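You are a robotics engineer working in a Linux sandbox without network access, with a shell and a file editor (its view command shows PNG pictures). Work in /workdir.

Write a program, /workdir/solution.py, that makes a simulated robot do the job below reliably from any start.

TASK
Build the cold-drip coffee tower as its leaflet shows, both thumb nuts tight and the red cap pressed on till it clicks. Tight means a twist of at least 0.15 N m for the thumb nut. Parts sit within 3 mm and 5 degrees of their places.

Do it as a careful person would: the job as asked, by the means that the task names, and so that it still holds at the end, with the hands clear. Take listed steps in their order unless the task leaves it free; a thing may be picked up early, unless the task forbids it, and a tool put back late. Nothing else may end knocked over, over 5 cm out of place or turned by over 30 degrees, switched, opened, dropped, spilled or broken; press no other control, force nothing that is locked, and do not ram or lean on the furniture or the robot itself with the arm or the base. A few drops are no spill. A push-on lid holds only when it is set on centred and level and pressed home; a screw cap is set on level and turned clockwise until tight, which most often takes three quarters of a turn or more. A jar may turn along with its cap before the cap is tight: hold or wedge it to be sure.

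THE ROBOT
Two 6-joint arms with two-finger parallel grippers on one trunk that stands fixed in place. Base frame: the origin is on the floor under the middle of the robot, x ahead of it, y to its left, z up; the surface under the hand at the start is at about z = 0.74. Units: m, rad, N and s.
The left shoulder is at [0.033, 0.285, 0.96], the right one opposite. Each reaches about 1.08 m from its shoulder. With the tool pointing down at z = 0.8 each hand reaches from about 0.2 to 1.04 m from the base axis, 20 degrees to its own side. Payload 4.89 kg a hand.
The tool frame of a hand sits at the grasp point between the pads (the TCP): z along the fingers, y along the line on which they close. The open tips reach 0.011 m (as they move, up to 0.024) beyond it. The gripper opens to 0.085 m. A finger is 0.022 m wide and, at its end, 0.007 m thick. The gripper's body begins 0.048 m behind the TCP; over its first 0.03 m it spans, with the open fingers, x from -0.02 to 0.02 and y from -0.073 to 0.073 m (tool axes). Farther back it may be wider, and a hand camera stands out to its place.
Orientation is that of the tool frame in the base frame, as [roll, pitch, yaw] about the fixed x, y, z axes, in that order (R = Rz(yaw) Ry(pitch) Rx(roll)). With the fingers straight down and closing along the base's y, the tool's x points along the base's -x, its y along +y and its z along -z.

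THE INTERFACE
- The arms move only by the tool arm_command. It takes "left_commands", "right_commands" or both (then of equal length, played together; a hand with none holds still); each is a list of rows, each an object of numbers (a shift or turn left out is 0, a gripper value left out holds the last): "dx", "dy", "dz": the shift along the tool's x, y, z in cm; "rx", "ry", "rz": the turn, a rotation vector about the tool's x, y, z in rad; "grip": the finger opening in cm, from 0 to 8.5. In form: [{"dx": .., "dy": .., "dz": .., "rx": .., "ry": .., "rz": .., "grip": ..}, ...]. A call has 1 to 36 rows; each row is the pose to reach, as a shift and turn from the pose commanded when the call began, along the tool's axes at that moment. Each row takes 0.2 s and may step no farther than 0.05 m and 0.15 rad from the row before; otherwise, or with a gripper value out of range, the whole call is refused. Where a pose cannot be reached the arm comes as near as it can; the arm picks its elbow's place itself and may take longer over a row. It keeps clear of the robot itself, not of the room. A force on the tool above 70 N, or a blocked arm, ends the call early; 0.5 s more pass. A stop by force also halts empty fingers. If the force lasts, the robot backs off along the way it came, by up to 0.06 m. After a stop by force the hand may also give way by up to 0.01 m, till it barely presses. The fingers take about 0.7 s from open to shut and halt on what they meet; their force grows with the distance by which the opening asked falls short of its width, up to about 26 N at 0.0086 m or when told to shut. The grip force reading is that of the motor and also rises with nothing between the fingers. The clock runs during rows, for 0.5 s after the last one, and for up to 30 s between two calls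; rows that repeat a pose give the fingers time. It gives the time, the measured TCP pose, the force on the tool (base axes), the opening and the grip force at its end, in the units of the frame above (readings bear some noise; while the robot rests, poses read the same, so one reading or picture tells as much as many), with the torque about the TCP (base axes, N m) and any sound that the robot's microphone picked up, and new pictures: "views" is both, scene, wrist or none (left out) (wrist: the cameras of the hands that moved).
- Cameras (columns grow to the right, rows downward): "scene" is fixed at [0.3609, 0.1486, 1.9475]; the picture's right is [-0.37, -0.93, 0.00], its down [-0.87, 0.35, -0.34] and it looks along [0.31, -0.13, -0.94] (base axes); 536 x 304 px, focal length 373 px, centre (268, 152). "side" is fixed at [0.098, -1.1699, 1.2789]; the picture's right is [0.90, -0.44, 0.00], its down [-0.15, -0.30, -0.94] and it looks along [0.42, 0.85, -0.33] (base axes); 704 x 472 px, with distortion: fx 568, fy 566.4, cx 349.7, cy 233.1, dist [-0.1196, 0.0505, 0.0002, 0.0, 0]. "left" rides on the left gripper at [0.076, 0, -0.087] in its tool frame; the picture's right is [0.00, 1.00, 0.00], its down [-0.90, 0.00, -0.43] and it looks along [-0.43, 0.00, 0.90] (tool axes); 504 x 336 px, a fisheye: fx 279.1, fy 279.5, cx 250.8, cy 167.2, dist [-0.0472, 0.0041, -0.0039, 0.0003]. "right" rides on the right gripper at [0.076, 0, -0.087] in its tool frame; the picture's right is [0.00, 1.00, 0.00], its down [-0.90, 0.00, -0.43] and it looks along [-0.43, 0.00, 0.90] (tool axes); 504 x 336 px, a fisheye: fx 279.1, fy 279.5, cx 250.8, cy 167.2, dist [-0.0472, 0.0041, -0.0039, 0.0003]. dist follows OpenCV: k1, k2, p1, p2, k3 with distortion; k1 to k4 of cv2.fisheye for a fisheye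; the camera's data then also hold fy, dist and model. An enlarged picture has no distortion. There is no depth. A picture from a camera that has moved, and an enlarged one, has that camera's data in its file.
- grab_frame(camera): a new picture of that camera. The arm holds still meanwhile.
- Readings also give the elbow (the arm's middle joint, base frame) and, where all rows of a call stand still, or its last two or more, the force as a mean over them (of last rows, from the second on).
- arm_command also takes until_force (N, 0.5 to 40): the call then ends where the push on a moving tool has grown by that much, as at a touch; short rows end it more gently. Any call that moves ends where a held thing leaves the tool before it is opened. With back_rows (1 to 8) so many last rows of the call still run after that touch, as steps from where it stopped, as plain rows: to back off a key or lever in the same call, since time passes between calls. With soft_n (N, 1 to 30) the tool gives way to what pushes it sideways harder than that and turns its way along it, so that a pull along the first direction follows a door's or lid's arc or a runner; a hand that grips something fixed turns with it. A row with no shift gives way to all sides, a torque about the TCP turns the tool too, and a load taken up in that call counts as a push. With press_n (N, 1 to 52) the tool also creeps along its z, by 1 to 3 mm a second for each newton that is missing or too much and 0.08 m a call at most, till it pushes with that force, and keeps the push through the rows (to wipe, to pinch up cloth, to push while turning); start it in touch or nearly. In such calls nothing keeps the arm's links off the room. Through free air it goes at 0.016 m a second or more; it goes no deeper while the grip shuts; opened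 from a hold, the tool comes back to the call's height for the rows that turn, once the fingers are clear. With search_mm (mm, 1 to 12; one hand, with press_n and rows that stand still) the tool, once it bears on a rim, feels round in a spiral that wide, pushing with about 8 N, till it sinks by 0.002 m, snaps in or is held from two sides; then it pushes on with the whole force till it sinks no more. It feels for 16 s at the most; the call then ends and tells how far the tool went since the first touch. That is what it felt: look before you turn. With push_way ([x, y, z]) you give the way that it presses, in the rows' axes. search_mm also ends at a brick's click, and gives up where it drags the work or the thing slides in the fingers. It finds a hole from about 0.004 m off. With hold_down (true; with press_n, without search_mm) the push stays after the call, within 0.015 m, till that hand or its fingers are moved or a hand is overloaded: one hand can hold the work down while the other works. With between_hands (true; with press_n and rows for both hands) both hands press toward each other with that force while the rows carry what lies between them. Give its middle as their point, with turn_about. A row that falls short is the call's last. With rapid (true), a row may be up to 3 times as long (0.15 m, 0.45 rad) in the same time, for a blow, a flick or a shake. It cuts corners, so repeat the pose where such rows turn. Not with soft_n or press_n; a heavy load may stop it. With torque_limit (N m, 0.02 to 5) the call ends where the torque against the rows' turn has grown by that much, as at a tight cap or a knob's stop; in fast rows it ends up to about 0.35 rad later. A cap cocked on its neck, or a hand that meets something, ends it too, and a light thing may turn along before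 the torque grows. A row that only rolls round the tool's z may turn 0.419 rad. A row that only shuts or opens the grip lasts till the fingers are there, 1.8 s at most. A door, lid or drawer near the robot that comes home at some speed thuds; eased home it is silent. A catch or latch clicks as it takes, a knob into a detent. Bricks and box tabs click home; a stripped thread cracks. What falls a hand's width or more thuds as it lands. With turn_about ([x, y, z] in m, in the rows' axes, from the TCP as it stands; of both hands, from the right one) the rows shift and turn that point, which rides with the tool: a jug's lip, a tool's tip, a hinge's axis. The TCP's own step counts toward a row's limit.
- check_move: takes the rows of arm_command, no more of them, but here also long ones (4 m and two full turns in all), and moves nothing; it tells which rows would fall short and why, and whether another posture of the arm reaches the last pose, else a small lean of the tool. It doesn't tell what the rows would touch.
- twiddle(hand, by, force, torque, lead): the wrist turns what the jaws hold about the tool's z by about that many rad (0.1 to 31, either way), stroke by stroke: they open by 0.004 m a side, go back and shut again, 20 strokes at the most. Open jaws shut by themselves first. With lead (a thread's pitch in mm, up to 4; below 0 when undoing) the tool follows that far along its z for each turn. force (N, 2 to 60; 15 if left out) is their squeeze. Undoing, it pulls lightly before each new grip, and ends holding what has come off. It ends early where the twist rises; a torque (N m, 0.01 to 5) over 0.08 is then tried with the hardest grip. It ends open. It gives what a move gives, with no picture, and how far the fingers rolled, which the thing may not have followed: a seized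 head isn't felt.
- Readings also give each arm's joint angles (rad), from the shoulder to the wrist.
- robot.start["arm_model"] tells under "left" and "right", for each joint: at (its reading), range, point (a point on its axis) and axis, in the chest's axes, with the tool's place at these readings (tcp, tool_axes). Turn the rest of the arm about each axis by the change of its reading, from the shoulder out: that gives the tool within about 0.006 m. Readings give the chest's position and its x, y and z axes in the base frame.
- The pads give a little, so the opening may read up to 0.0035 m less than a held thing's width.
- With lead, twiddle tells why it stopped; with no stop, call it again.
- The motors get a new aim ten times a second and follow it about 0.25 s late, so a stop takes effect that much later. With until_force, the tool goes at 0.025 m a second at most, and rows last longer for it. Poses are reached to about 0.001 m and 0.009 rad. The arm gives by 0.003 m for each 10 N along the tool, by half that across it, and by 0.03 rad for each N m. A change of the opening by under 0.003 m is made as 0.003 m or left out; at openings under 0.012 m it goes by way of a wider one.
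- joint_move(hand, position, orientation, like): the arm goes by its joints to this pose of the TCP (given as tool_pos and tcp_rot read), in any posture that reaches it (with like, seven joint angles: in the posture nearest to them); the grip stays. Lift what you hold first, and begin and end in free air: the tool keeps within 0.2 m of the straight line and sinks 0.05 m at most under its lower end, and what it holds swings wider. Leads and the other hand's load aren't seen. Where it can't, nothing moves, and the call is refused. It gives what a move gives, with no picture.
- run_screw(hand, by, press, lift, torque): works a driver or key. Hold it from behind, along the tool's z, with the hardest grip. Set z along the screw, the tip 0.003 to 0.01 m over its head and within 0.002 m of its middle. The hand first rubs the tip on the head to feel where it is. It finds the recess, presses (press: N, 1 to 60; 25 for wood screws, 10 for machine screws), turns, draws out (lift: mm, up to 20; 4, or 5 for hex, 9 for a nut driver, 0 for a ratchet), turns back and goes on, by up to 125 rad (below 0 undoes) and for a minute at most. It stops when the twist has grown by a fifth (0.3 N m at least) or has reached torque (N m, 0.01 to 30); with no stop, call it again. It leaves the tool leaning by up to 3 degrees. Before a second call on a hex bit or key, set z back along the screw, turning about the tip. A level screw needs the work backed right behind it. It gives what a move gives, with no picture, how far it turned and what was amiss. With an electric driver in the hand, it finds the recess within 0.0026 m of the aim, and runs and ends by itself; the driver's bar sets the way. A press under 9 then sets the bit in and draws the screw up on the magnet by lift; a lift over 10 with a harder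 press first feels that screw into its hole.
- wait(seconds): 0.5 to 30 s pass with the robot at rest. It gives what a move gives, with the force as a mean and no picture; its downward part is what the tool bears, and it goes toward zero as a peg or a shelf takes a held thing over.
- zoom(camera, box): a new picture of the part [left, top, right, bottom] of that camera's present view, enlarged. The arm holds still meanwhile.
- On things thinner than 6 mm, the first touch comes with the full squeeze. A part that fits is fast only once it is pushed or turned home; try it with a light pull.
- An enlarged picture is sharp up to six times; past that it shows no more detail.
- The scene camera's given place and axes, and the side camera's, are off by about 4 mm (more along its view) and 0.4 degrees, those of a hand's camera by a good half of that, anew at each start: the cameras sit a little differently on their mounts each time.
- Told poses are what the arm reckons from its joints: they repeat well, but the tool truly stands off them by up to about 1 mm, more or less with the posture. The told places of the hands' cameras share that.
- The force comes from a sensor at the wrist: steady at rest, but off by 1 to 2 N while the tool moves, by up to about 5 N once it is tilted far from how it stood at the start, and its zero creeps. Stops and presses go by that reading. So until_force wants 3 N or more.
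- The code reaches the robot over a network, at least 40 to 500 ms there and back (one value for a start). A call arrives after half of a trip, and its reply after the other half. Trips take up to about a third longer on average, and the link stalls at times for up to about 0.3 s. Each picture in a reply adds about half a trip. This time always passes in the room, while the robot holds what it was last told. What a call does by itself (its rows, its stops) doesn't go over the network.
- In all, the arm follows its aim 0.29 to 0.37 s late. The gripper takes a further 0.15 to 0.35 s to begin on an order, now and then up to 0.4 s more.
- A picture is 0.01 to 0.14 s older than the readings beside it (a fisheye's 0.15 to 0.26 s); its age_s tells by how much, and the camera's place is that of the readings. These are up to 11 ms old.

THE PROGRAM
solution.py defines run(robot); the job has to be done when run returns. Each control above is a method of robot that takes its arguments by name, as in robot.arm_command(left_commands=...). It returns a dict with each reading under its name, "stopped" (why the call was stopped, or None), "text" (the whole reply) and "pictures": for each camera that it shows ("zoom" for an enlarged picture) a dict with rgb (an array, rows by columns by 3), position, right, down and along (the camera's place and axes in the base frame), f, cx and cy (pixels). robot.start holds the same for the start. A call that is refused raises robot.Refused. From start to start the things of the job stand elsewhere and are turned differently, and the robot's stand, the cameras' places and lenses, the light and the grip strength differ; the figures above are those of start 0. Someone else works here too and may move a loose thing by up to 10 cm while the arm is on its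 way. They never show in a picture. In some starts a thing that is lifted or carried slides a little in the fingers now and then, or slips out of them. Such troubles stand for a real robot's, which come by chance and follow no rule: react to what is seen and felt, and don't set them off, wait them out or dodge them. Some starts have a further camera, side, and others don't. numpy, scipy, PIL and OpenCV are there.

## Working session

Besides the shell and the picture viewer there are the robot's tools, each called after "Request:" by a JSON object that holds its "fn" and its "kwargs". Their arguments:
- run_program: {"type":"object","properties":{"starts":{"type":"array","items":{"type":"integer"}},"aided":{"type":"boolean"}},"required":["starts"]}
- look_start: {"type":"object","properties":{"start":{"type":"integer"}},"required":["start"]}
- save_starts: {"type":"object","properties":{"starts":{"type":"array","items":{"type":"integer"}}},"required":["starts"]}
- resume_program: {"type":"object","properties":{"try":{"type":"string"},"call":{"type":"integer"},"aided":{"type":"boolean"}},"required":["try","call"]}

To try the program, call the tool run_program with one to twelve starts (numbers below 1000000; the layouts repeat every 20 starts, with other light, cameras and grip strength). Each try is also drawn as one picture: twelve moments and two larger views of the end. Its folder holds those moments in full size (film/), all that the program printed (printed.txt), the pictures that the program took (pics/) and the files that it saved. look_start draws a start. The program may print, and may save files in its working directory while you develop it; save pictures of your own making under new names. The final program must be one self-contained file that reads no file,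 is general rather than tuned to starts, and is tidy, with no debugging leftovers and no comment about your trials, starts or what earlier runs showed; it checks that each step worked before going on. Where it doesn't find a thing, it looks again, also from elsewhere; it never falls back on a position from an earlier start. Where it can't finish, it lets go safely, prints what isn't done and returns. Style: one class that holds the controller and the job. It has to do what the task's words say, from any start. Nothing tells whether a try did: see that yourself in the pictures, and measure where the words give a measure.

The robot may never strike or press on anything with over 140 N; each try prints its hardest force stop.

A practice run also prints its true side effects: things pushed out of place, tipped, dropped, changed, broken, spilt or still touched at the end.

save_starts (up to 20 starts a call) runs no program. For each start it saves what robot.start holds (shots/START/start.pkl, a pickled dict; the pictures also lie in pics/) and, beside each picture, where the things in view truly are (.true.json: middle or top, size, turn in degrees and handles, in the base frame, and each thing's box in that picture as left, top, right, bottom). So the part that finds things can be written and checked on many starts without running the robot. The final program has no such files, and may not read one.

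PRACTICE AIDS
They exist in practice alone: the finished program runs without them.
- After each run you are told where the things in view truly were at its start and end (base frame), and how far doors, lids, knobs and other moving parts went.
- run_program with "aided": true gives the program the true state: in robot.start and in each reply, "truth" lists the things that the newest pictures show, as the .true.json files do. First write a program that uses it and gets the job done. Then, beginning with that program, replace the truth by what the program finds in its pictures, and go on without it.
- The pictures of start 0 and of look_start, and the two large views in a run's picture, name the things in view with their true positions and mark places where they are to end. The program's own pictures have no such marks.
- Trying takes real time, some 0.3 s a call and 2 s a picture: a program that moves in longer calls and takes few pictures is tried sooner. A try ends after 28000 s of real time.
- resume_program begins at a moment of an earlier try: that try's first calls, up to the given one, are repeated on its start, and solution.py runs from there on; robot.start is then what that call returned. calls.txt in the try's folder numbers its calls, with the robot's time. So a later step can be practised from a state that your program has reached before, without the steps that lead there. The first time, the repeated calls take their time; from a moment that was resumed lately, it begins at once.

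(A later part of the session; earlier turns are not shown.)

```bash
cd /workdir && sed -n 1230,1640p core.py
```

```text
        if plan.total > least + 15:
            stands = self.stands(step, part.pose, maps)
            detour = self.best_grip(part, grips(part.kind) + side_grips(part.kind), maps,
                                    lambda hand, grip: self.standing(hand, grip.pose, grip.opening, stands, maps)[0])
            detour.direct, detour.total = False, detour.total + least + 12 + 5 * detours
            plan = min(plan, detour, key=lambda option: option.total)
        return plan

    def clarity(self, thing, tool, opening):
        """How well the edges that a hand's camera would see fix the thing in its least sure direction."""
        eye = (tool @ CAMERA)[:3, 3]
        points, ways = self.visible(thing, eye, tool, opening, 3)
        normals = np.cross(ways, points - eye)[(abs(fisheye(tool, points) - [252, 168]) < [240, 158]).all(1)]
        level = normals[:, :2] / (np.linalg.norm(normals, axis=1)[:, None] + 1e-9)
        return np.linalg.eigvalsh(level.T @ level)[0]

    def outlook(self, hand, goal, things):
        """The tool pose near goal from which the camera best sees the things, the load kept from the table's edge."""
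        heights = widened(self.obstacles(), 7) + 0.02
        points, best, most = self.bulk(hand, self.opening(hand)), goal, 0
        for ahead, aside, above in product((0, 0.04, 0.07, 0.095), (0, 0.06, -0.06, 0.1, -0.1), (0, 0.04)):
            pose = goal @ shift(-ahead, aside)
            pose[2, 3] = goal[2, 3]
            pose = shift(z=above - min(headroom(heights, pose, points), 0)) @ pose
            self.load.part.pose = pose @ self.load.offset
            score = min(self.clarity(thing, pose, self.opening(hand)) for thing in things)
            score *= (1 - 3 * np.hypot(ahead - 0.075, aside) - 2 * above) * reachable(hand, pose)
            if middle_of(self.load.part)[0] < self.middle[0] - 0.16:
                score *= 0.4
            if score > most:
                best, most = pose, score
        self.load.part.pose = self.tool(hand) @ self.load.offset
        return best

    # ---- Handling ----

    def look_again(self, hand, part, views):
        """Looks at a loose part once more and refines its pose."""
        before = part.pose
        views.append(self.look(hand, part))
        starts = [shift(z=z) @ before for z in (-0.0025, 0.0025)]
        if abs(before[2, 2]) < 0.7:
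            starts += [before @ shift(z=along) for along in (-0.016, -0.008, 0.008, 0.016)]
        if not self.confirm(part, views[-1:], 0.007, (0.002, 0.03), starts):
            self.mistakes.append(part)
            self.forget(part)
            raise RuntimeError('it is not where it was seen')
        if np.linalg.norm(part.pose[:2, 3] - before[:2, 3]) > 0.003:
            del views[:-1]
        self.confirm(part, views, 0.002, (0.002, 0.05))

    def reach_for(self, plan):
        """Brings the open fingers down beside the part, watching it on the way."""
        hand, part, grip = plan.hand, plan.part, plan.grip
        part.pose, views, points = plan.pose, [], hand_points(round(grip.opening, 3))
        self.make_way(hand)
        self.travel(hand, part.pose @ grip.pose, grip.opening)
        depth = -headroom(widened(self.heights([part]), 6), part.pose @ grip.pose, points)
        for above in (depth + 0.012, 0):
            self.look_again(hand, part, views)
            goal = part.pose @ grip.pose
            goal = shift(z=max(above, min(0.001 - headroom(self.obstacles(part), goal, points), 0.003))) @ goal
            over = shift(z=self.tool(hand)[2, 3] - goal[2, 3]) @ goal
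            self.move(hand, over)
            if over[2, 3] > goal[2, 3] and self.feel(hand, goal) and self.tool(hand)[2, 3] > goal[2, 3] + 0.003:
                self.failed_grips.append(self.tool(hand))
                raise RuntimeError('something is in the way of the fingers')
        self.look_again(hand, part, views)

    def pick(self, plan):
        """Takes the part in the hand."""
        hand, part, grip = plan.hand, plan.part, plan.grip
        self.reach_for(plan)
        self.grip(hand, grip.width - 0.004 if part.kind == 'collar' else 0)
        if abs(self.opening(hand) - grip.width + 0.001) > 0.004:
            self.grip(hand, grip.opening)
            self.failed_grips.append(self.tool(hand))
            self.forget(part)
            raise RuntimeError('the fingers did not close on it')
        offset = np.linalg.inv(self.tool(hand)) @ part.pose
        self.load = Record(hand=hand, part=part, width=grip.width, offset=offset, skew=np.eye(4),
                           found=part.pose, returnable=plan.direct)
        self.inspect()
        if part.kind == 'collar':
            # The soft collar looks displaced when it is squeezed; only later changes count.
            centred = shift(y=-offset[1, 3]) @ offset
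            self.load.skew, self.load.offset = np.linalg.inv(self.load.offset) @ centred, centred
        self.draw_out()

    def draw_out(self):
        """Takes the part in the hand out sideways from under the tower's shelves, if it lies there."""
        points = carried(self.load.part.pose, surface(self.load.part.kind, 5))
        shelves = [thing for thing in self.tower.values()
                   if 'shelf' in thing.kind and thing.pose[2, 3] > points[:, 2].min() + 0.01]
        roofed = widened(self.heights(shelves), 2) > TABLE
        way = min(np.array([*product(range(-8, 9), range(-8, 9), [0])]) * 0.01,
                  key=lambda way: roofed[cells_of(points + way)].any() + np.linalg.norm(way))
        if way.any():
            self.feel(self.load.hand, shift(*way[:2], 0.005) @ self.tool(self.load.hand))

    def inspect(self):
        """Measures how the part sits in the hand, where it may have slid; tells whether it was seen."""
        load, tool = self.load, self.tool(self.load.hand)
        view, held = self.look(load.hand, load.part), load.offset @ np.linalg.inv(load.skew)
        pads = shift(z=fingertip(load.width) - 0.012)

        def slid(drops, swings):
            return [shift(z=-drop) @ tool @ pads @ turn(y=swing) @ np.linalg.inv(pads) @ held
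                    for drop, swing in product(drops, swings)]

        near = slid((0, 0.003, 0.006, 0.01, -0.003, -0.006), [0]) + slid([0], (0.08, -0.08))
        quality = self.best_fit(load.part, [view], 0.005, (0.002, 0.04), near)
        if quality < 0.75:
            far = slid((0, 0.005, 0.01, 0.016), (0, 0.1, -0.1, 0.2, -0.2, 0.35, -0.35))
            quality = self.best_fit(load.part, [view], 0.005, (0.002, 0.04), [load.part.pose, *far])
        if quality > 0.45:
            load.offset = np.linalg.inv(tool) @ load.part.pose @ load.skew
        load.part.pose = tool @ load.offset
        return quality > 0.45

    def release(self, gap=0.005):
        load, self.load = self.load, None
        self.grip(load.hand, min(load.width + gap, 0.085))

    def put_down(self, step):
        """Sets the part that a hand holds back where it was, or on the table as nearly upright as can be."""
        load, maps = self.load, self.maps(self.load.part)
        held, stand = np.linalg.inv(load.offset), load.found
        back, load.returnable = load.returnable, False
        if not back:
            stand = self.standing(load.hand, held, load.width + 0.014, self.stands(step, load.found, maps), maps)[1]
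        self.travel(load.hand, stand @ held)
        self.inspect()
        goal = stand @ np.linalg.inv(load.offset)
        for above in (0.045, 0.035):
            self.move(load.hand, shift(z=above) @ goal)
        self.feel(load.hand, shift(z=-0.01) @ goal, 0.0025)
        if back and self.tool(load.hand)[2, 3] > goal[2, 3] + 0.005:
            raise RuntimeError('it does not go back to its place')
        load.part.pose = settled(step.kind, load.part.pose, carried(stand, surface(step.kind, 5))[:, 2].min())
        self.release(0.016)
        self.rise(load.hand, 0.03)

    def sight(self, step, spin):
        """Measures what the part is to sit on, looking past the part in the hand."""
        hand, members = self.load.hand, [self.tower[i] for i in step.on]
        self.travel(hand, self.outlook(hand, self.seat(step) @ spin @ np.linalg.inv(self.load.offset), members))
        if step.on == [0]:
            shown = self.follow_tower([self.look(hand, *members)])
        else:
            shown = all(self.confirm(member, [self.look(hand, member)], 0.004, (0.001, 0.005)) for member in members)
        if not shown:
            self.put_down(step)
            self.check_tower(hand, step)
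            raise RuntimeError('its seat was not where it was expected')

    def is_in(self, step, part, lead_in=0.0):
        """Tells whether the part, as last measured, is in its seat or no more than lead_in above it."""
        off = part.pose[:3, 3] - self.seat(step)[:3, 3]
        return np.hypot(*off[:2]) < 0.003 and -0.004 < off[2] < lead_in + 0.003 and part.pose[2, 2] > np.cos(0.07)

    def place(self, step):
        """Lowers the part that the hand holds into its seat, till it is felt to rest there."""
        hand, part = self.load.hand, self.load.part
        spin = self.placing(hand, step, np.linalg.inv(self.load.offset), self.load.width, self.maps(part))[1]

        def goal(above):
            return shift(z=above) @ self.seat(step) @ spin @ np.linalg.inv(self.load.offset)

        def is_down():
            return part.pose[2, 3] - self.seat(step)[2, 3] < LEAD_INS.get(step.kind, 0) + 0.003

        for attempt in range(3):
            self.sight(step, spin)
            entry = -headroom(self.obstacles(), self.seat(step), surface(part.kind, 4))
            self.travel(hand, goal(entry + 0.02))
            if not self.inspect():
                raise RuntimeError('it has shifted in the fingers')
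            for above in (0.008, 0.004):
                self.move(hand, goal(entry + above))
            if not self.feel(hand, goal(-0.006), 0.0025):
                # A lightly held part that meets something slides in the fingers instead.
                self.inspect()
            elif attempt and not is_down():
                self.press(hand, 8, search_mm=4)
                self.feel(hand, shift(z=goal(-0.006)[2, 3] - self.tool(hand)[2, 3]) @ self.tool(hand), 0.0025)
            if step.kind == 'nut' and part.pose[2, 3] < self.seat(step)[2, 3] + 0.001:
                self.put_down(step)
                part.pose = part.pose @ shift(z=0.016) @ turn(y=np.pi)
                raise RuntimeError('it is upside down, for its thread does not bear on the stud')
            if is_down():
                return
            self.rise(hand, goal(entry + 0.01)[2, 3] - self.tool(hand)[2, 3])
        raise RuntimeError('it does not go into its seat')

    def verify(self, hand, step, part):
        """Looks whether the part has stayed in its seat; forgets its place if it is not seen."""
        before = part.pose
        starts = [shift(z=z) @ before for z in (self.seat(step)[2, 3] - before[2, 3], 0.003)]
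        self.rise(hand, 0.03)
        if not self.confirm(part, [self.look(hand, part)], 0.004, (0.002, 0.04), starts):
            starts += [rocked(part.kind, before, *tip) for tip in product((-0.25, 0, 0.25), repeat=2)]
            if not self.confirm(part, self.circle(hand, [part]), 0.006, (0.004, 0.08), starts):
                self.forget(part)
                raise RuntimeError('it is no longer in its seat')
        if not self.is_in(step, part):
            raise RuntimeError('it is not fully in its seat')

    def twist(self, hand, step):
        """How far the post under the nut between the open fingers stands turned, as its foot shows it."""
        post, foot = self.tower[step.on[0]], shift(z=0.0012) @ self.seat(STEPS[step.on[0]])
        self.move(hand, self.seat(step) @ hand_pose([0, 0, 0.035], np.pi * (step.x > 0)))
        before, starts = post.pose, [foot @ turn(z=angle) for angle in (-0.04, -0.1, 0.02)]
        self.best_fit(post, [self.look(hand, post)], 0.003, (0.0002, 0.005), starts)
        angle, post.pose = difference(post.pose, foot)[5], before
        return angle

    def clamp(self, hand, step, centred):
        """Turns the nut in long strokes till it clamps the shelf.

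        The thread's drag twists the post in its socket and the nut would clamp it so. Drawing
        the shelf round the same way meanwhile lets both spring back square.
        """
        aside = shift(*self.seat(step)[:3, 1] * -np.sign(step.x) * 0.0075) @ centred
        for _ in range(4):
            self.move(hand, centred @ turn(z=-2.6))
            self.grip(hand, 0)
            self.move(hand, aside @ turn(z=-2.6))
            stopped = self.follow(hand, [aside @ turn(z=roll) for roll in np.arange(-2.5, 2.6, 0.1)], torque_limit=0.2)
            self.move(hand, shift(*centred[:3, 3] - aside[:3, 3]) @ self.tool(hand))
            self.grip(hand, 0.038)
            if stopped:
                break
        self.move(hand, centred)

    def tighten(self, hand, step):
        """Screws down the nut that the fingers hold or flank on its stud, leaving the post square."""
        centred = hand_pose(self.seat(step)[:3, 3] + [0, 0, 0.007 + fingertip(0.025)], 0)
        if self.load:
            centred[:2, 3], self.load = (self.tool(hand) @ shift(z=fingertip(0.025)))[:2, 3], None
        centred = centred @ turn(z=-arm_state(hand, centred).roll)

        def twiddle(by):
            stopped = self.call('twiddle', hand=hand, by=by, lead=1.25, torque=0.25)['stopped']
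            self.move(hand, centred, 0.038)
            return 'torque' in str(stopped) or 'too hard' in str(stopped)

        tight = any(twiddle(14.0) for _ in range(2))
        for _ in range(4):
            if tight:
                if self.twist(hand, step) > -0.05:
                    return
                # Shut fingers undo the nut a little as they wind back for the next stroke.
                self.move(hand, centred)
                self.grip(hand, 0)
            self.clamp(hand, step, centred)
            tight = any(twiddle(6.0) for _ in range(4))
            if not tight:
                raise RuntimeError('the nut does not get tight')

    def press_cap(self, hand, step):
        """Starts the cap on the stem if the hand holds it, then presses on its top till it clicks."""
        self.sounds = []
        if self.load:
            self.feel(hand, shift(z=-0.012) @ self.tool(hand), 0.002, 12)
            self.release(0.012)
        top = self.tool(hand)
        lowest = [-0.011 * np.clip(top[2, 0] / 0.2, -1, 1), 0, fingertip(0)]
        top[:3, 3] = self.seat(step)[:3, 3] + [0, 0, 0.0172] - top[:3, :3] @ lowest
        self.rise(hand, top[2, 3] + 0.016 - self.tool(hand)[2, 3])
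        self.move(hand, shift(z=0.016) @ top)
        self.grip(hand, 0)
        self.feel(hand, shift(z=-0.006) @ top, 0.002)
        for force in (20, 35, 50):
            if not any('snap' in sound or 'click' in sound for sound in self.sounds):
                self.press(hand, force)
        self.rise(hand, 0.02)
        self.grip(hand, 0.04)

    def base_shift(self):
        """The least shift of the base that brings the tower's top as far within reach as it can be."""
        base = self.tower[0]
        crowded = widened(self.obstacles(base), 6) > TABLE
        foot = carried(base.pose, surface('base', 8))
        front = min(foot[:, 0].min(), self.middle[0] - 0.18)
        tops = [('right', 0.074, 0.32), ('right', -0.074, 0.32), ('right', 0, 0.41), ('left', 0, 0.42)]

        def cost(way):
            blocked = np.array([crowded[cells_of(foot + way * t)].sum() for t in (0, 0.5, 1)])
            if blocked.max() > blocked[0] or foot[:, 0].min() + way[0] < front:
                return np.inf
            spares = [arm_state(hand, hand_pose((base.pose @ [x, 0, z, 1])[:3] + way, 0)).spare for hand, x, z in tops]
            return np.linalg.norm(way) + 5 * np.maximum(0.015 - np.array(spares), 0).sum()

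        return min(np.array([(-x, y, 0) for x in range(22) for y in range(-14, 15)]) / 100, key=cost)

    def fetch_base(self):
        """Draws the base nearer by its ring if it stands too far away."""
        base, angles = self.tower[0], np.linspace(0, 2 * np.pi, 24, endpoint=False)
        for _ in range(4):
            way = self.base_shift()
            if np.linalg.norm(way) < 0.015:
                return
            hand, maps = 'left' if base.pose[1, 3] > 0 else 'right', self.maps(base)
            rings = np.array([hand_pose([0, 0, 0.022 + fingertip(0.082)], np.arctan2(-way[0], way[1]) + angle)
                              for angle in angles])
            cost = sum(self.awkwardness(hand, shift(*base.pose[:3, 3] + way * t) @ rings, 0.082, maps, 0.1)
                       for t in (0, 0.5, 1))
            ring = rings[np.argmin(cost + 12 * abs(np.sin(angles)))]
            self.make_way(hand)
            self.travel(hand, shift(*base.pose[:3, 3]) @ ring, 0.082)
            if self.follow_tower([self.look(hand, base)]):
                self.drag(hand, shift(*base.pose[:3, 3]) @ ring, way)
            if not self.follow_tower([self.look(hand, base)]):
                self.find_tower(hand)

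    def drag(self, hand, ring, way):
        """Grips the base's ring, with the hand at this pose, and slides the base along the way."""
        self.move(hand, shift(z=0.03) @ ring)
        self.feel(hand, shift(z=-0.006) @ ring, 0.0025)
        if self.tool(hand)[2, 3] < ring[2, 3] + 0.0025:
            self.rise(hand, 0.0025)
            self.grip(hand, 0)
            if self.opening(hand) > 0.07:
                start = self.tool(hand)
                self.feel(hand, shift(*way * (1 + 0.004 / np.linalg.norm(way))) @ start, force=25)
                self.move_tower(shift(*self.tool(hand)[:2, 3] - start[:2, 3]) @ self.tower[0].pose)
            self.grip(hand, 0.085)
        self.rise(hand, 0.12)

    # ---- The job ----

    def fetch(self, step):
        """Takes a part for this step in its hand, setting it upright or nearer first if need be."""
        for detours in range(4):
            self.search(step)
            plans = [self.plan(step, part, detours) for part in self.loose() if part.kind == step.kind]
            if not plans:
                self.mistakes = []
                raise RuntimeError('it is not to be found')
            plan = min(plans, key=lambda plan: plan.total)
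            if plan.total > NEVER:
                self.forget(plan.part)
                raise RuntimeError('it is out of reach')
            self.pick(plan)
            if plan.direct:
                return plan
            self.put_down(step)
        raise RuntimeError('it does not stay upright')

    def mount(self, step):
        """Does one step of the leaflet."""
        if step.kind == 'base':
            return self.take_stock()
        if self.load:
            self.put_down(step)
        if len(self.tower) == 1:
            self.fetch_base()
        seated = Record(kind=step.kind, pose=shift(z=LEAD_INS.get(step.kind, 0)) @ self.seat(step))
        if step.kind in self.missing() and self.nearness(step.kind, seated.pose[:2, 3]) > 0.98:
            self.examine(seated)
        part = next((part for part in self.loose() if part.kind == step.kind
                     and self.is_in(step, part, LEAD_INS.get(step.kind, 0))), None)
        if part:
            plan = self.best_grip(part, grips(part.kind), self.maps(part), lambda hand, _: 4 * (hand != step.hand))
            self.reach_for(plan)
        else:
            plan = self.fetch(step)
            self.place(step)
        if step.kind == 'nut':
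            self.tighten(plan.hand, step)
        elif step.kind == 'cap':
            self.press_cap(plan.hand, step)
        elif self.load:
            self.release()
        self.verify(plan.hand, step, plan.part)
        self.tower[step.number], self.mistakes, self.failed_grips = plan.part, [], []

    def attempt(self, name, action, *arguments):
        """Runs an action and tells whether it went through."""
        try:
            action(*arguments)
            return True
        except Exception as trouble:
            print(f'{name}: {trouble}')
            return False

    def build(self):
        """Builds as much of the tower as can be built, then lets go and clears the hands."""
        attempts = Counter()
        while self.pending() and attempts[self.pending()[0].number] < 10:
            step = self.pending()[0]
            attempts[step.number] += 1
            self.attempt(step.kind, self.mount, step)
        if self.pending():
            print('Not done:', ', '.join(step.kind for step in self.pending()))
        for _ in range(3):
            if self.load:
                self.attempt('letting go', self.put_down, self.pending()[0])
        for hand in SIDES:
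            if not self.attempt('clearing the hands', self.park, hand):
                self.attempt('clearing the hands', self.rise, hand, 0.05)


def run(robot):
    TowerBuilder(robot).build()
```

```bash
cd /workdir && cat t39.py && cat dev_tail.py && cat mk.py && cat drop.py && ls runs | tail -20
```

```text
import re,glob,numpy as np,collections
S=collections.defaultdict(list)
for f in glob.glob('runs/02[69]_*/log.txt'):
    L=[l for l in open(f) if ' fit ' in l]
    for a,b in zip(L,L[1:]):
        ma=re.search(r'fit (.*) \[(\d+)\] q(\S+) .* t(\S+)\) err \[(.*)\]',a); mb=re.search(r'fit (.*) \[(.*, )(\d+)\] q(\S+) .* t(\S+)\) err \[(.*)\]',b)
        if ma and mb and ma[2]==mb[3]:
            ea=np.array(ma[5].split(),float); eb=np.array(mb[6].split(),float)
            if abs(ea).max()<8: S[ma[1],mb[2].count(',')+1].append([*ea,*eb,float(ma[3]),float(mb[4]),float(ma[4]),float(mb[5])])
np.set_printoptions(precision=2,suppress=True,linewidth=200)
for k,v in sorted(S.items()):
    v=np.array(v); print('%-12s %d n%2d'%(*k,len(v)),'single mean',v[:,:3].mean(0),'sd',v[:,:3].std(0),'max z %.1f'%v[:,2].max(),'| multi mean',v[:,3:6].mean(0),'sd',v[:,3:6].std(0),'max z %.1f'%v[:,5].max(),'q %.2f %.2f'%tuple(v[:,6:8].mean(0)),'tilt %.1f %.1f'%tuple(np.percentile(v[:,8:10],80,axis=0)))


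# ---------------- development hooks ----------------
import time as _time, pickle as _pickle, base64 as _b64, zlib as _zlib, traceback as _tb
np.set_printoptions(precision=1, suppress=True, linewidth=220)
_RESUME = None
_STOP = 99
_LIMIT = 3600
_KEYS = ('mounts', 'tints', 'things', 'tower', 'load', 'trays', 'pegs', 'middle', 'failed_grips', 'mistakes', 'last_seen')
_NAMES = {'drip tower base': 'base', 'small carafe': 'carafe', 'drip collar': 'collar', 'amber grounds glass': 'amber glass', 'stone filter': 'filter', 'drip spreader': 'spreader', 'blue water glass': 'blue glass', 'drip valve': 'valve', 'tank lid': 'lid', 'thumb nut': 'nut'}
def _d(a, b):
    d = difference(a, b); return '[%.1f %.1f %.1f|%.1f %.1f %.1f]' % (*(d[:3] * 1e3), *np.degrees(d[3:]))
def _p(a): return '(%.1f %.1f %.1f t%.1f)' % (*(a[:3, 3] * 1e3), np.degrees(np.arccos(np.clip(a[2, 2], -1, 1))))
class _Stop(BaseException): pass
class Dev(TowerBuilder):
    n = 0; depth = 0; quiet = 0; nov = 0; truth = {}; events = []; tried = 0
    def log(self, *a):
        print('%4d %5.0f ' % (self.n, self.readings.get('time', 0)) + ' ' * self.depth + ' '.join(str(x) for x in a), file=self.f, flush=True)
    def save(self, name):
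        _pickle.dump((self.n, {k: getattr(self, k) for k in _KEYS}), open('state_%s.pkl' % name, 'wb'))
    def call(self, control, **k):
        self.n += 1
        if _time.time() - self.t0 > _LIMIT: self.events.append('WATCHDOG'); raise _Stop
        try: r = super().call(control, **k); err = None
        except RuntimeError as e: r = self.readings; err = e
        except self.robot.Refused as e: self.log('REFUSED', control, e); raise
        if r.get('truth'): self.truth = r['truth']
        hand = k.get('hand') or ('left' if 'left_commands' in k else 'right')
        if control not in ('zoom', 'grab_frame'):
            t = r['text']; snd = [l for l in t.split('\n') if l.lower().startswith(('sound', 'heard', 'microphone'))]
            if r['stopped'] or control != 'arm_command' or len(k) > 1 or snd:
                self.log('CALL', control, {a: b for a, b in k.items() if 'commands' not in a}, 'stopped=', str(r['stopped']).replace('the force on the tool changed by as much as was asked', 'TOUCH').split(';')[0], _p(self.tool(hand)), 'F', np.array(r[hand + '_wrist_force']), 'T', r[hand + '_torque'], 'w %.1f' % (self.opening(hand) * 1e3), snd or '')
            if control != 'arm_command' or 'search_mm' in k or 'press_n' in k: self.log('TEXT', ' / '.join(l for l in t.split('\n') if not l.startswith(('left_', 'right_', 'chest', 'time'))))
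        if err: raise err
        return r
    def view(self, hand, picture):
        v = super().view(hand, picture); v.rgb = picture['rgb']; v.n = self.n; return v
    def best_fit(self, thing, views, reach, spread, starts):
        self.quiet += 1; q = super().best_fit(thing, views, reach, spread, starts); self.quiet -= 1
        return self.report(thing, views, q, starts[0])
    def fit(self, thing, views, reach, spread):
        before = thing.pose
        s = super().fit(thing, views, reach, spread); self.report(thing, views, s.mean(), before); return s
    def report(self, thing, views, q, before):
        if not self.quiet:
            tr = ''
            c = carried(thing.pose, np.array([[0, 0, surface(thing.kind, 5)[:, 2].max() / 2]]))[0]
            ds = [c - t['centre'] for t in self.truth if _NAMES.get(t['name'], t['name']) == thing.kind and 'centre' in t]
            if ds: tr = 'err %s' % (min(ds, key=np.linalg.norm) * 1e3)
            self.log('fit', thing.kind, [v.n for v in views], 'q%.2f' % q, _d(thing.pose, before), _p(thing.pose), tr)
            if len(views) == 1:
                v = views[0]; im = np.ascontiguousarray(v.rgb).copy(); eye = self.camera(v)[:3, 3]
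                P, _ = self.visible(thing, eye, v.tool, v.opening, max(.8, 9 * np.linalg.norm(thing.pose[:3, 3] - eye) / v.lens[0, 0] / MM))
                if len(P):
                    for u in np.clip(self.project(v, P), -50, 2000): cv2.circle(im, tuple(int(x) for x in u * 16), 12, (0, 255, 0), -1, cv2.LINE_AA, 4)
                cv2.imwrite('ov_%04d_%s.jpg' % (v.n, thing.kind.replace(' ', '')), im[..., ::-1], [cv2.IMWRITE_JPEG_QUALITY, 85])
                self.fits.append(dict(n=v.n, kind=thing.kind, pose=thing.pose, before=before, q=q, hand=v.hand, told=v.told, tool=v.tool, opening=v.opening, mount=self.mounts[v.hand], held=bool(self.load and self.load.part is thing), placed=any(thing is t for t in self.tower.values()), truth=[t for t in self.truth if _NAMES.get(t['name'], t['name']) == thing.kind], lens=v.lens, others=[(t.kind, t.pose) for t in self.things if t is not thing]))
        return q
    def mount(self, step):
        i = step.number
        self.tried = self.tried + 1 if getattr(self, 'last', None) == i else 0; self.last = i
        self.save('%02d' % i + ('_%d' % self.tried if self.tried else ''))
        if i >= _STOP: raise _Stop
        self.log('=== STEP', i, step.kind, self.tried)
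        try: return super().mount(step)
        except Exception as e:
            if not isinstance(e, RuntimeError): self.log(_tb.format_exc()); self.events.append('EXC@%d' % self.n)
            self.log('TROUBLE', str(e).split(';')[0], [f.name for f in _tb.extract_tb(e.__traceback__) if f.name not in ('f', 'mount', 'call')]); raise
    def attempt(self, name, action, *a):
        import io, contextlib
        out = io.StringIO()
        with contextlib.redirect_stdout(out): r = super().attempt(name, action, *a)
        if not r: self.events.append('[%s@%d]' % (out.getvalue().strip().replace(': it ', ':')[:32], self.n))
        return r
def _wrap(name, quiet=False, show=None):
    inner = getattr(Dev, name, None)
    if inner is None: return
    def f(self, *a, **k):
        self.depth += 1; self.quiet += quiet; t0 = _time.process_time()
        try: r = inner(self, *a, **k)
        finally: self.depth -= 1; self.quiet -= quiet
        s = show(self, r, *a) if show else r
        t0 = _time.process_time() - t0
        if name in ('finds', 'examine') and self.truth and self.pending(): self.log('TRUTH', [(t['centre'], t.get('tilt')) for t in self.truth if 'centre' in t and _NAMES.get(t['name'], t['name']) == (a[1] if name == 'finds' else a[0].kind)])
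        if s is not None: self.log(name, '->', s, 'cpu %.0f' % t0 if t0 > 3 else '')
        if (r is False or r is np.False_) and name != 'recognise': self.events.append('%s@%d/%d' % (name, len(self.tower), self.n))
        return r
    setattr(Dev, name, f)
_wrap('find', True, lambda s, r, c, k: (k, r and ('%.2f' % r.score, _p(r.pose))))
_wrap('finds', True, lambda s, r, c, k: (k, ['%.2f %s' % (x.score, _p(x.pose)) for x in r]))
_wrap('find_tray', True, lambda s, r, h, v: (_p(s.trays[h].pose), round(np.degrees(np.arctan2(s.trays[h].pose[1, 0], s.trays[h].pose[0, 0])))))
_wrap('solve_mount', True, lambda s, r, h, v, b: (h, round(r * 1e3, 2), _d(s.mounts[h], np.eye(4)), _p(b.pose)))
_wrap('plan', False, lambda s, r, st, p, n: 'total %.1f' % r.total + (' %s direct %s cost %.1f grip %s open %.0f heading %.0f' % (r.hand, r.direct, r.grip.cost, _p(r.grip.pose), r.grip.opening * 1e3, np.degrees(np.arctan2(r.pose[1, 0], r.pose[0, 0]))) if r.total < np.inf else ''))
_wrap('twist', False, lambda s, r, h, st: ('%.1f' % np.degrees(r), [((t['yaw'] - next((u['yaw'] for u in s.truth if 'base' in u['name']), np.nan) + 45) % 90 - 45) for t in s.truth if t['name'] == 'upper post' and np.linalg.norm(t['centre'][:2] - s.seat(st)[:2, 3]) < .05]))
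_wrap('base_shift', False, lambda s, r: r * 1e3)
_wrap('outlook', False, lambda s, r, h, g, t: _d(r, g))
_wrap('travel', False, lambda s, r, h, g, *a: _d(s.tool(h), g) if np.hypot(*difference(s.tool(h), g)[:2]) > .004 else None)
_wrap('grip', False, lambda s, r, h, o: '%.1f asked %.1f force %s' % (s.opening(h) * 1e3, o * 1e3, s.readings[h + '_grasp_force']))
_wrap('inspect', False, lambda s, r: (r, s.load and _p(s.load.offset), s.load and np.degrees(s.load.offset[:2, 2])))
_wrap('place', False, lambda s, r, st: s.load and _d(s.load.part.pose, s.seat(st)))
_wrap('standing', False, lambda s, r, *a: None)
_wrap('put_down', False, lambda s, r, st: [(t.kind, _p(t.pose)) for t in s.loose() if t.kind == st.kind])
_wrap('verify', False, lambda s, r, h, st, p: _d(p.pose, s.seat(st)))
_wrap('agreement', True, lambda s, r, t, v: '%s %.2f %s like %s' % (t.kind, r, _p(t.pose), s.colour(v, t) is not None and '%.2f' % likeness(t.kind, s.colour(v, t))))
_wrap('recognise', True, lambda s, r, t, v: (bool(r), [x.n for x in v], _p(t.pose)))
_wrap('examine', False, lambda s, r, f: (_p(f.pose), 'MISTAKE' if s.mistakes and s.mistakes[-1] is f else _p(s.things[-1].pose)))
for _n in ('pick', 'follow_tower', 'calibrate', 'take_stock', 'tighten', 'press_cap', 'fetch_base', 'find_tower', 'check_tower'): _wrap(_n)
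def run(robot):
    t0 = _time.time(); b = Dev(robot); b.f = open('log.txt', 'w'); b.fits = []; b.events = []; b.t0 = t0
    if _RESUME:
        b.n, state = _pickle.loads(_zlib.decompress(_b64.b64decode(_RESUME))); b.__dict__.update(state)
    try: b.build()
    except _Stop: pass
    except Exception: print(_tb.format_exc()[-600:]); b.log(_tb.format_exc())
    _pickle.dump(b.fits, open('fits.pkl', 'wb')); b.save('end')
    import resource
    print('steps', len(b.tower), 'real', round(_time.time() - t0), 'MB', resource.getrusage(0).ru_maxrss // 1024, ' '.join(b.events))
"""mk.py [stop=N] [resume=runs/X/state_NN.pkl] [tail=file]"""
import sys,pickle,base64,zlib
a=dict(x.split('=') for x in sys.argv[1:])
t=open('dev_tail.py').read()
if 'stop' in a: t=t.replace('_STOP = 99','_STOP = '+a['stop'])
if 'resume' in a:
    raw=open(a['resume'],'rb').read(); print('resume at call',pickle.loads(raw)[0])
    t=t.replace('_RESUME = None','_RESUME = '+repr(base64.b64encode(zlib.compress(raw))))
if 'tail' in a: t+=open(a['tail']).read()
src=open('core.py').read()+t; compile(src,'solution.py','exec'); open('solution.py','w').write(src)


import random as _random
_rng = _random.Random()
_P = 0.35; _LIMIT = 5000
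_follow, _pick = Dev.follow, Dev.pick
def _pick2(self, plan):
    _pick(self, plan)
    n = self.pending()[0].number; self.dropped = getattr(self, 'dropped', set())
    if n not in self.dropped and _rng.random() < _P: self.fuse = _rng.randint(3, 16)
    self.dropped.add(n)
def _follow2(self, hand, poses, opening=None, **o):
    fuse = getattr(self, 'fuse', None)
    if fuse is None or not self.load or o: self.fuse = None; return _follow(self, hand, poses, opening, **o)
    if fuse >= len(poses): self.fuse -= len(poses); return _follow(self, hand, poses, opening)
    self.fuse = None; load, self.load = self.load, None
    back, rows = np.linalg.inv(self.tool(hand)), []
    for i, pose in enumerate(poses[:fuse + 4]):
        rows.append(dict(zip(('dx', 'dy', 'dz', 'rx', 'ry', 'rz'), map(float, difference(back @ pose, np.eye(4)) * [100, 100, 100, 1, 1, 1]))))
        if i >= fuse: rows[-1]['grip'] = min(8.5, load.width * 100 + 1.5)
    self.call('arm_command', **{hand + '_commands': rows})
    load.part.pose = self.tool(hand) @ load.offset; self.forget(load.part); self.log('TESTDROP', load.part.kind, _p(load.part.pose))
    raise RuntimeError('test drop')
Dev.pick, Dev.follow = _pick2, _follow2
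025_start59
025_start60
026_start61
026_start62
026_start63
026_start64
026_start65
026_start66
026_start67
026_start68
027_start62
028_start64
029_start69
029_start70
029_start71
029_start72
029_start73
029_start74
029_start75
029_start76
```

```bash
cd /workdir; nproc; free -g; df -h . | tail -1
```

```text
2
               total        used        free      shared  buff/cache   available
Mem:               3           0           3           0           0           3
Swap:              0           0           0
/dev/vda        252G  6.8G   75G   9% /
```

```bash
cd /workdir && python t39.py
```

```text
amber glass  2 n16 single mean [ 0.29 -0.04  0.07] sd [0.52 0.64 0.28] max z 0.7 | multi mean [ 0.4  -0.02  0.03] sd [0.6  0.64 0.21] max z 0.5 q 0.99 0.87 tilt 0.2 0.3
amber glass  3 n16 single mean [ 0.29 -0.06  0.23] sd [0.45 0.68 0.18] max z 0.6 | multi mean [ 0.34 -0.03  0.16] sd [0.55 0.68 0.17] max z 0.5 q 0.98 0.85 tilt 0.3 0.3
blue glass   2 n16 single mean [ 0.46 -0.09  0.14] sd [0.51 0.69 0.28] max z 0.6 | multi mean [ 0.58 -0.03  0.16] sd [0.54 0.66 0.24] max z 0.7 q 0.99 0.91 tilt 0.3 0.3
blue glass   3 n16 single mean [ 0.51 -0.05  0.2 ] sd [0.46 0.62 0.26] max z 0.7 | multi mean [ 0.54 -0.04  0.17] sd [0.53 0.65 0.26] max z 0.7 q 0.98 0.89 tilt 0.2 0.3
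carafe       2 n19 single mean [ 0.99  0.03 -0.37] sd [0.49 0.59 0.22] max z 0.1 | multi mean [ 1.01  0.08 -0.45] sd [0.5  0.61 0.18] max z 0.0 q 0.89 0.81 tilt 0.3 0.3
carafe       3 n19 single mean [ 0.98  0.02 -0.32] sd [0.47 0.57 0.25] max z 0.3 | multi mean [ 0.98  0.04 -0.37] sd [0.49 0.59 0.25] max z 0.3 q 0.91 0.82 tilt 0.3 0.3
collar       2 n16 single mean [ 0.82 -0.03  0.25] sd [0.79 0.61 0.23] max z 0.7 | multi mean [ 0.8  -0.04  0.29] sd [0.78 0.58 0.36] max z 0.9 q 0.93 0.76 tilt 0.3 0.3
collar       3 n16 single mean [0.84 0.02 0.31] sd [0.76 0.55 0.24] max z 0.8 | multi mean [ 0.77 -0.01  0.34] sd [0.78 0.52 0.34] max z 1.0 q 0.95 0.77 tilt 0.2 0.3
dark shelf   2 n21 single mean [ 0.59 -0.01 -0.14] sd [0.86 1.07 0.42] max z 0.6 | multi mean [ 0.67 -0.06 -0.07] sd [0.85 1.02 0.47] max z 1.1 q 0.95 0.94 tilt 0.8 1.0
dark shelf   3 n21 single mean [ 0.51 -0.01 -0.13] sd [0.87 1.   0.4 ] max z 0.6 | multi mean [ 0.62 -0.04 -0.1 ] sd [0.85 1.   0.42] max z 0.8 q 0.94 0.94 tilt 1.0 0.9
filter       2 n16 single mean [ 0.61 -0.12  0.3 ] sd [0.5  0.72 0.22] max z 0.7 | multi mean [ 0.59 -0.12  0.31] sd [0.55 0.71 0.42] max z 1.3 q 0.94 0.75 tilt 0.2 0.3
filter       3 n16 single mean [ 0.55 -0.12  0.29] sd [0.48 0.69 0.23] max z 0.8 | multi mean [ 0.58 -0.15  0.28] sd [0.53 0.73 0.3 ] max z 0.9 q 0.92 0.76 tilt 0.2 0.2
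lid          2 n18 single mean [ 0.5  -0.09  0.17] sd [0.55 0.53 0.27] max z 0.6 | multi mean [ 0.44 -0.08  0.22] sd [0.65 0.56 0.39] max z 0.9 q 0.92 0.80 tilt 0.3 0.4
lid          3 n18 single mean [ 0.51 -0.15  0.22] sd [0.53 0.51 0.24] max z 0.6 | multi mean [ 0.48 -0.11  0.22] sd [0.57 0.55 0.3 ] max z 0.7 q 0.92 0.81 tilt 0.3 0.4
lower post   2 n32 single mean [0.62 0.14 0.17] sd [0.81 0.92 0.36] max z 0.8 | multi mean [0.69 0.14 0.02] sd [0.81 0.87 0.52] max z 0.9 q 0.99 0.87 tilt 0.2 0.2
lower post   3 n32 single mean [0.56 0.15 0.19] sd [0.83 0.85 0.34] max z 0.9 | multi mean [0.62 0.15 0.17] sd [0.79 0.86 0.34] max z 0.7 q 0.97 0.86 tilt 0.2 0.2
nut          2 n27 single mean [0.41 0.01 0.73] sd [0.84 0.68 0.31] max z 1.3 | multi mean [0.71 0.11 0.46] sd [0.8 0.7 0.7] max z 1.7 q 0.76 0.70 tilt 0.5 1.0
nut          3 n26 single mean [0.5  0.1  0.62] sd [1.02 0.67 0.33] max z 1.3 | multi mean [0.63 0.12 0.49] sd [0.89 0.7  0.53] max z 1.4 q 0.75 0.64 tilt 0.5 0.6
pale shelf   2 n16 single mean [ 0.44  0.25 -0.09] sd [0.83 0.8  0.28] max z 0.3 | multi mean [ 0.51  0.18 -0.13] sd [0.79 0.77 0.31] max z 0.3 q 0.98 0.97 tilt 0.3 0.3
pale shelf   3 n16 single mean [ 0.45  0.25 -0.09] sd [0.84 0.76 0.34] max z 0.5 | multi mean [ 0.48  0.22 -0.11] sd [0.8  0.76 0.3 ] max z 0.4 q 0.97 0.96 tilt 0.3 0.4
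spreader     2 n16 single mean [ 0.59  0.13 -0.31] sd [0.6  0.51 0.46] max z 0.5 | multi mean [ 0.53  0.11 -0.24] sd [0.74 0.66 0.71] max z 1.0 q 0.74 0.68 tilt 2.9 3.0
spreader     3 n16 single mean [ 0.48 -0.04  0.09] sd [0.56 0.52 0.37] max z 0.7 | multi mean [ 0.52  0.04 -0.07] sd [0.68 0.57 0.5 ] max z 0.7 q 0.77 0.66 tilt 2.9 3.0
upper post   2 n34 single mean [ 0.59 -0.01  0.33] sd [0.83 0.8  0.42] max z 1.2 | multi mean [ 0.62 -0.02  0.27] sd [0.86 0.82 0.54] max z 1.1 q 0.94 0.82 tilt 0.3 0.3
upper post   3 n34 single mean [ 0.7  -0.04  0.24] sd [0.87 0.71 0.44] max z 1.2 | multi mean [ 0.61 -0.08  0.31] sd [0.85 0.74 0.43] max z 1.1 q 0.95 0.81 tilt 0.5 0.3
valve        2 n17 single mean [ 0.45 -0.18  0.34] sd [0.53 0.62 0.53] max z 1.4 | multi mean [ 0.44 -0.14  0.25] sd [0.61 0.61 0.52] max z 1.0 q 0.91 0.84 tilt 0.3 0.3
valve        3 n18 single mean [ 0.5  -0.06  0.21] sd [0.62 0.55 0.51] max z 1.0 | multi mean [ 0.59 -0.11  0.11] sd [0.6  0.57 0.51] max z 0.8 q 0.90 0.81 tilt 0.3 0.3
```

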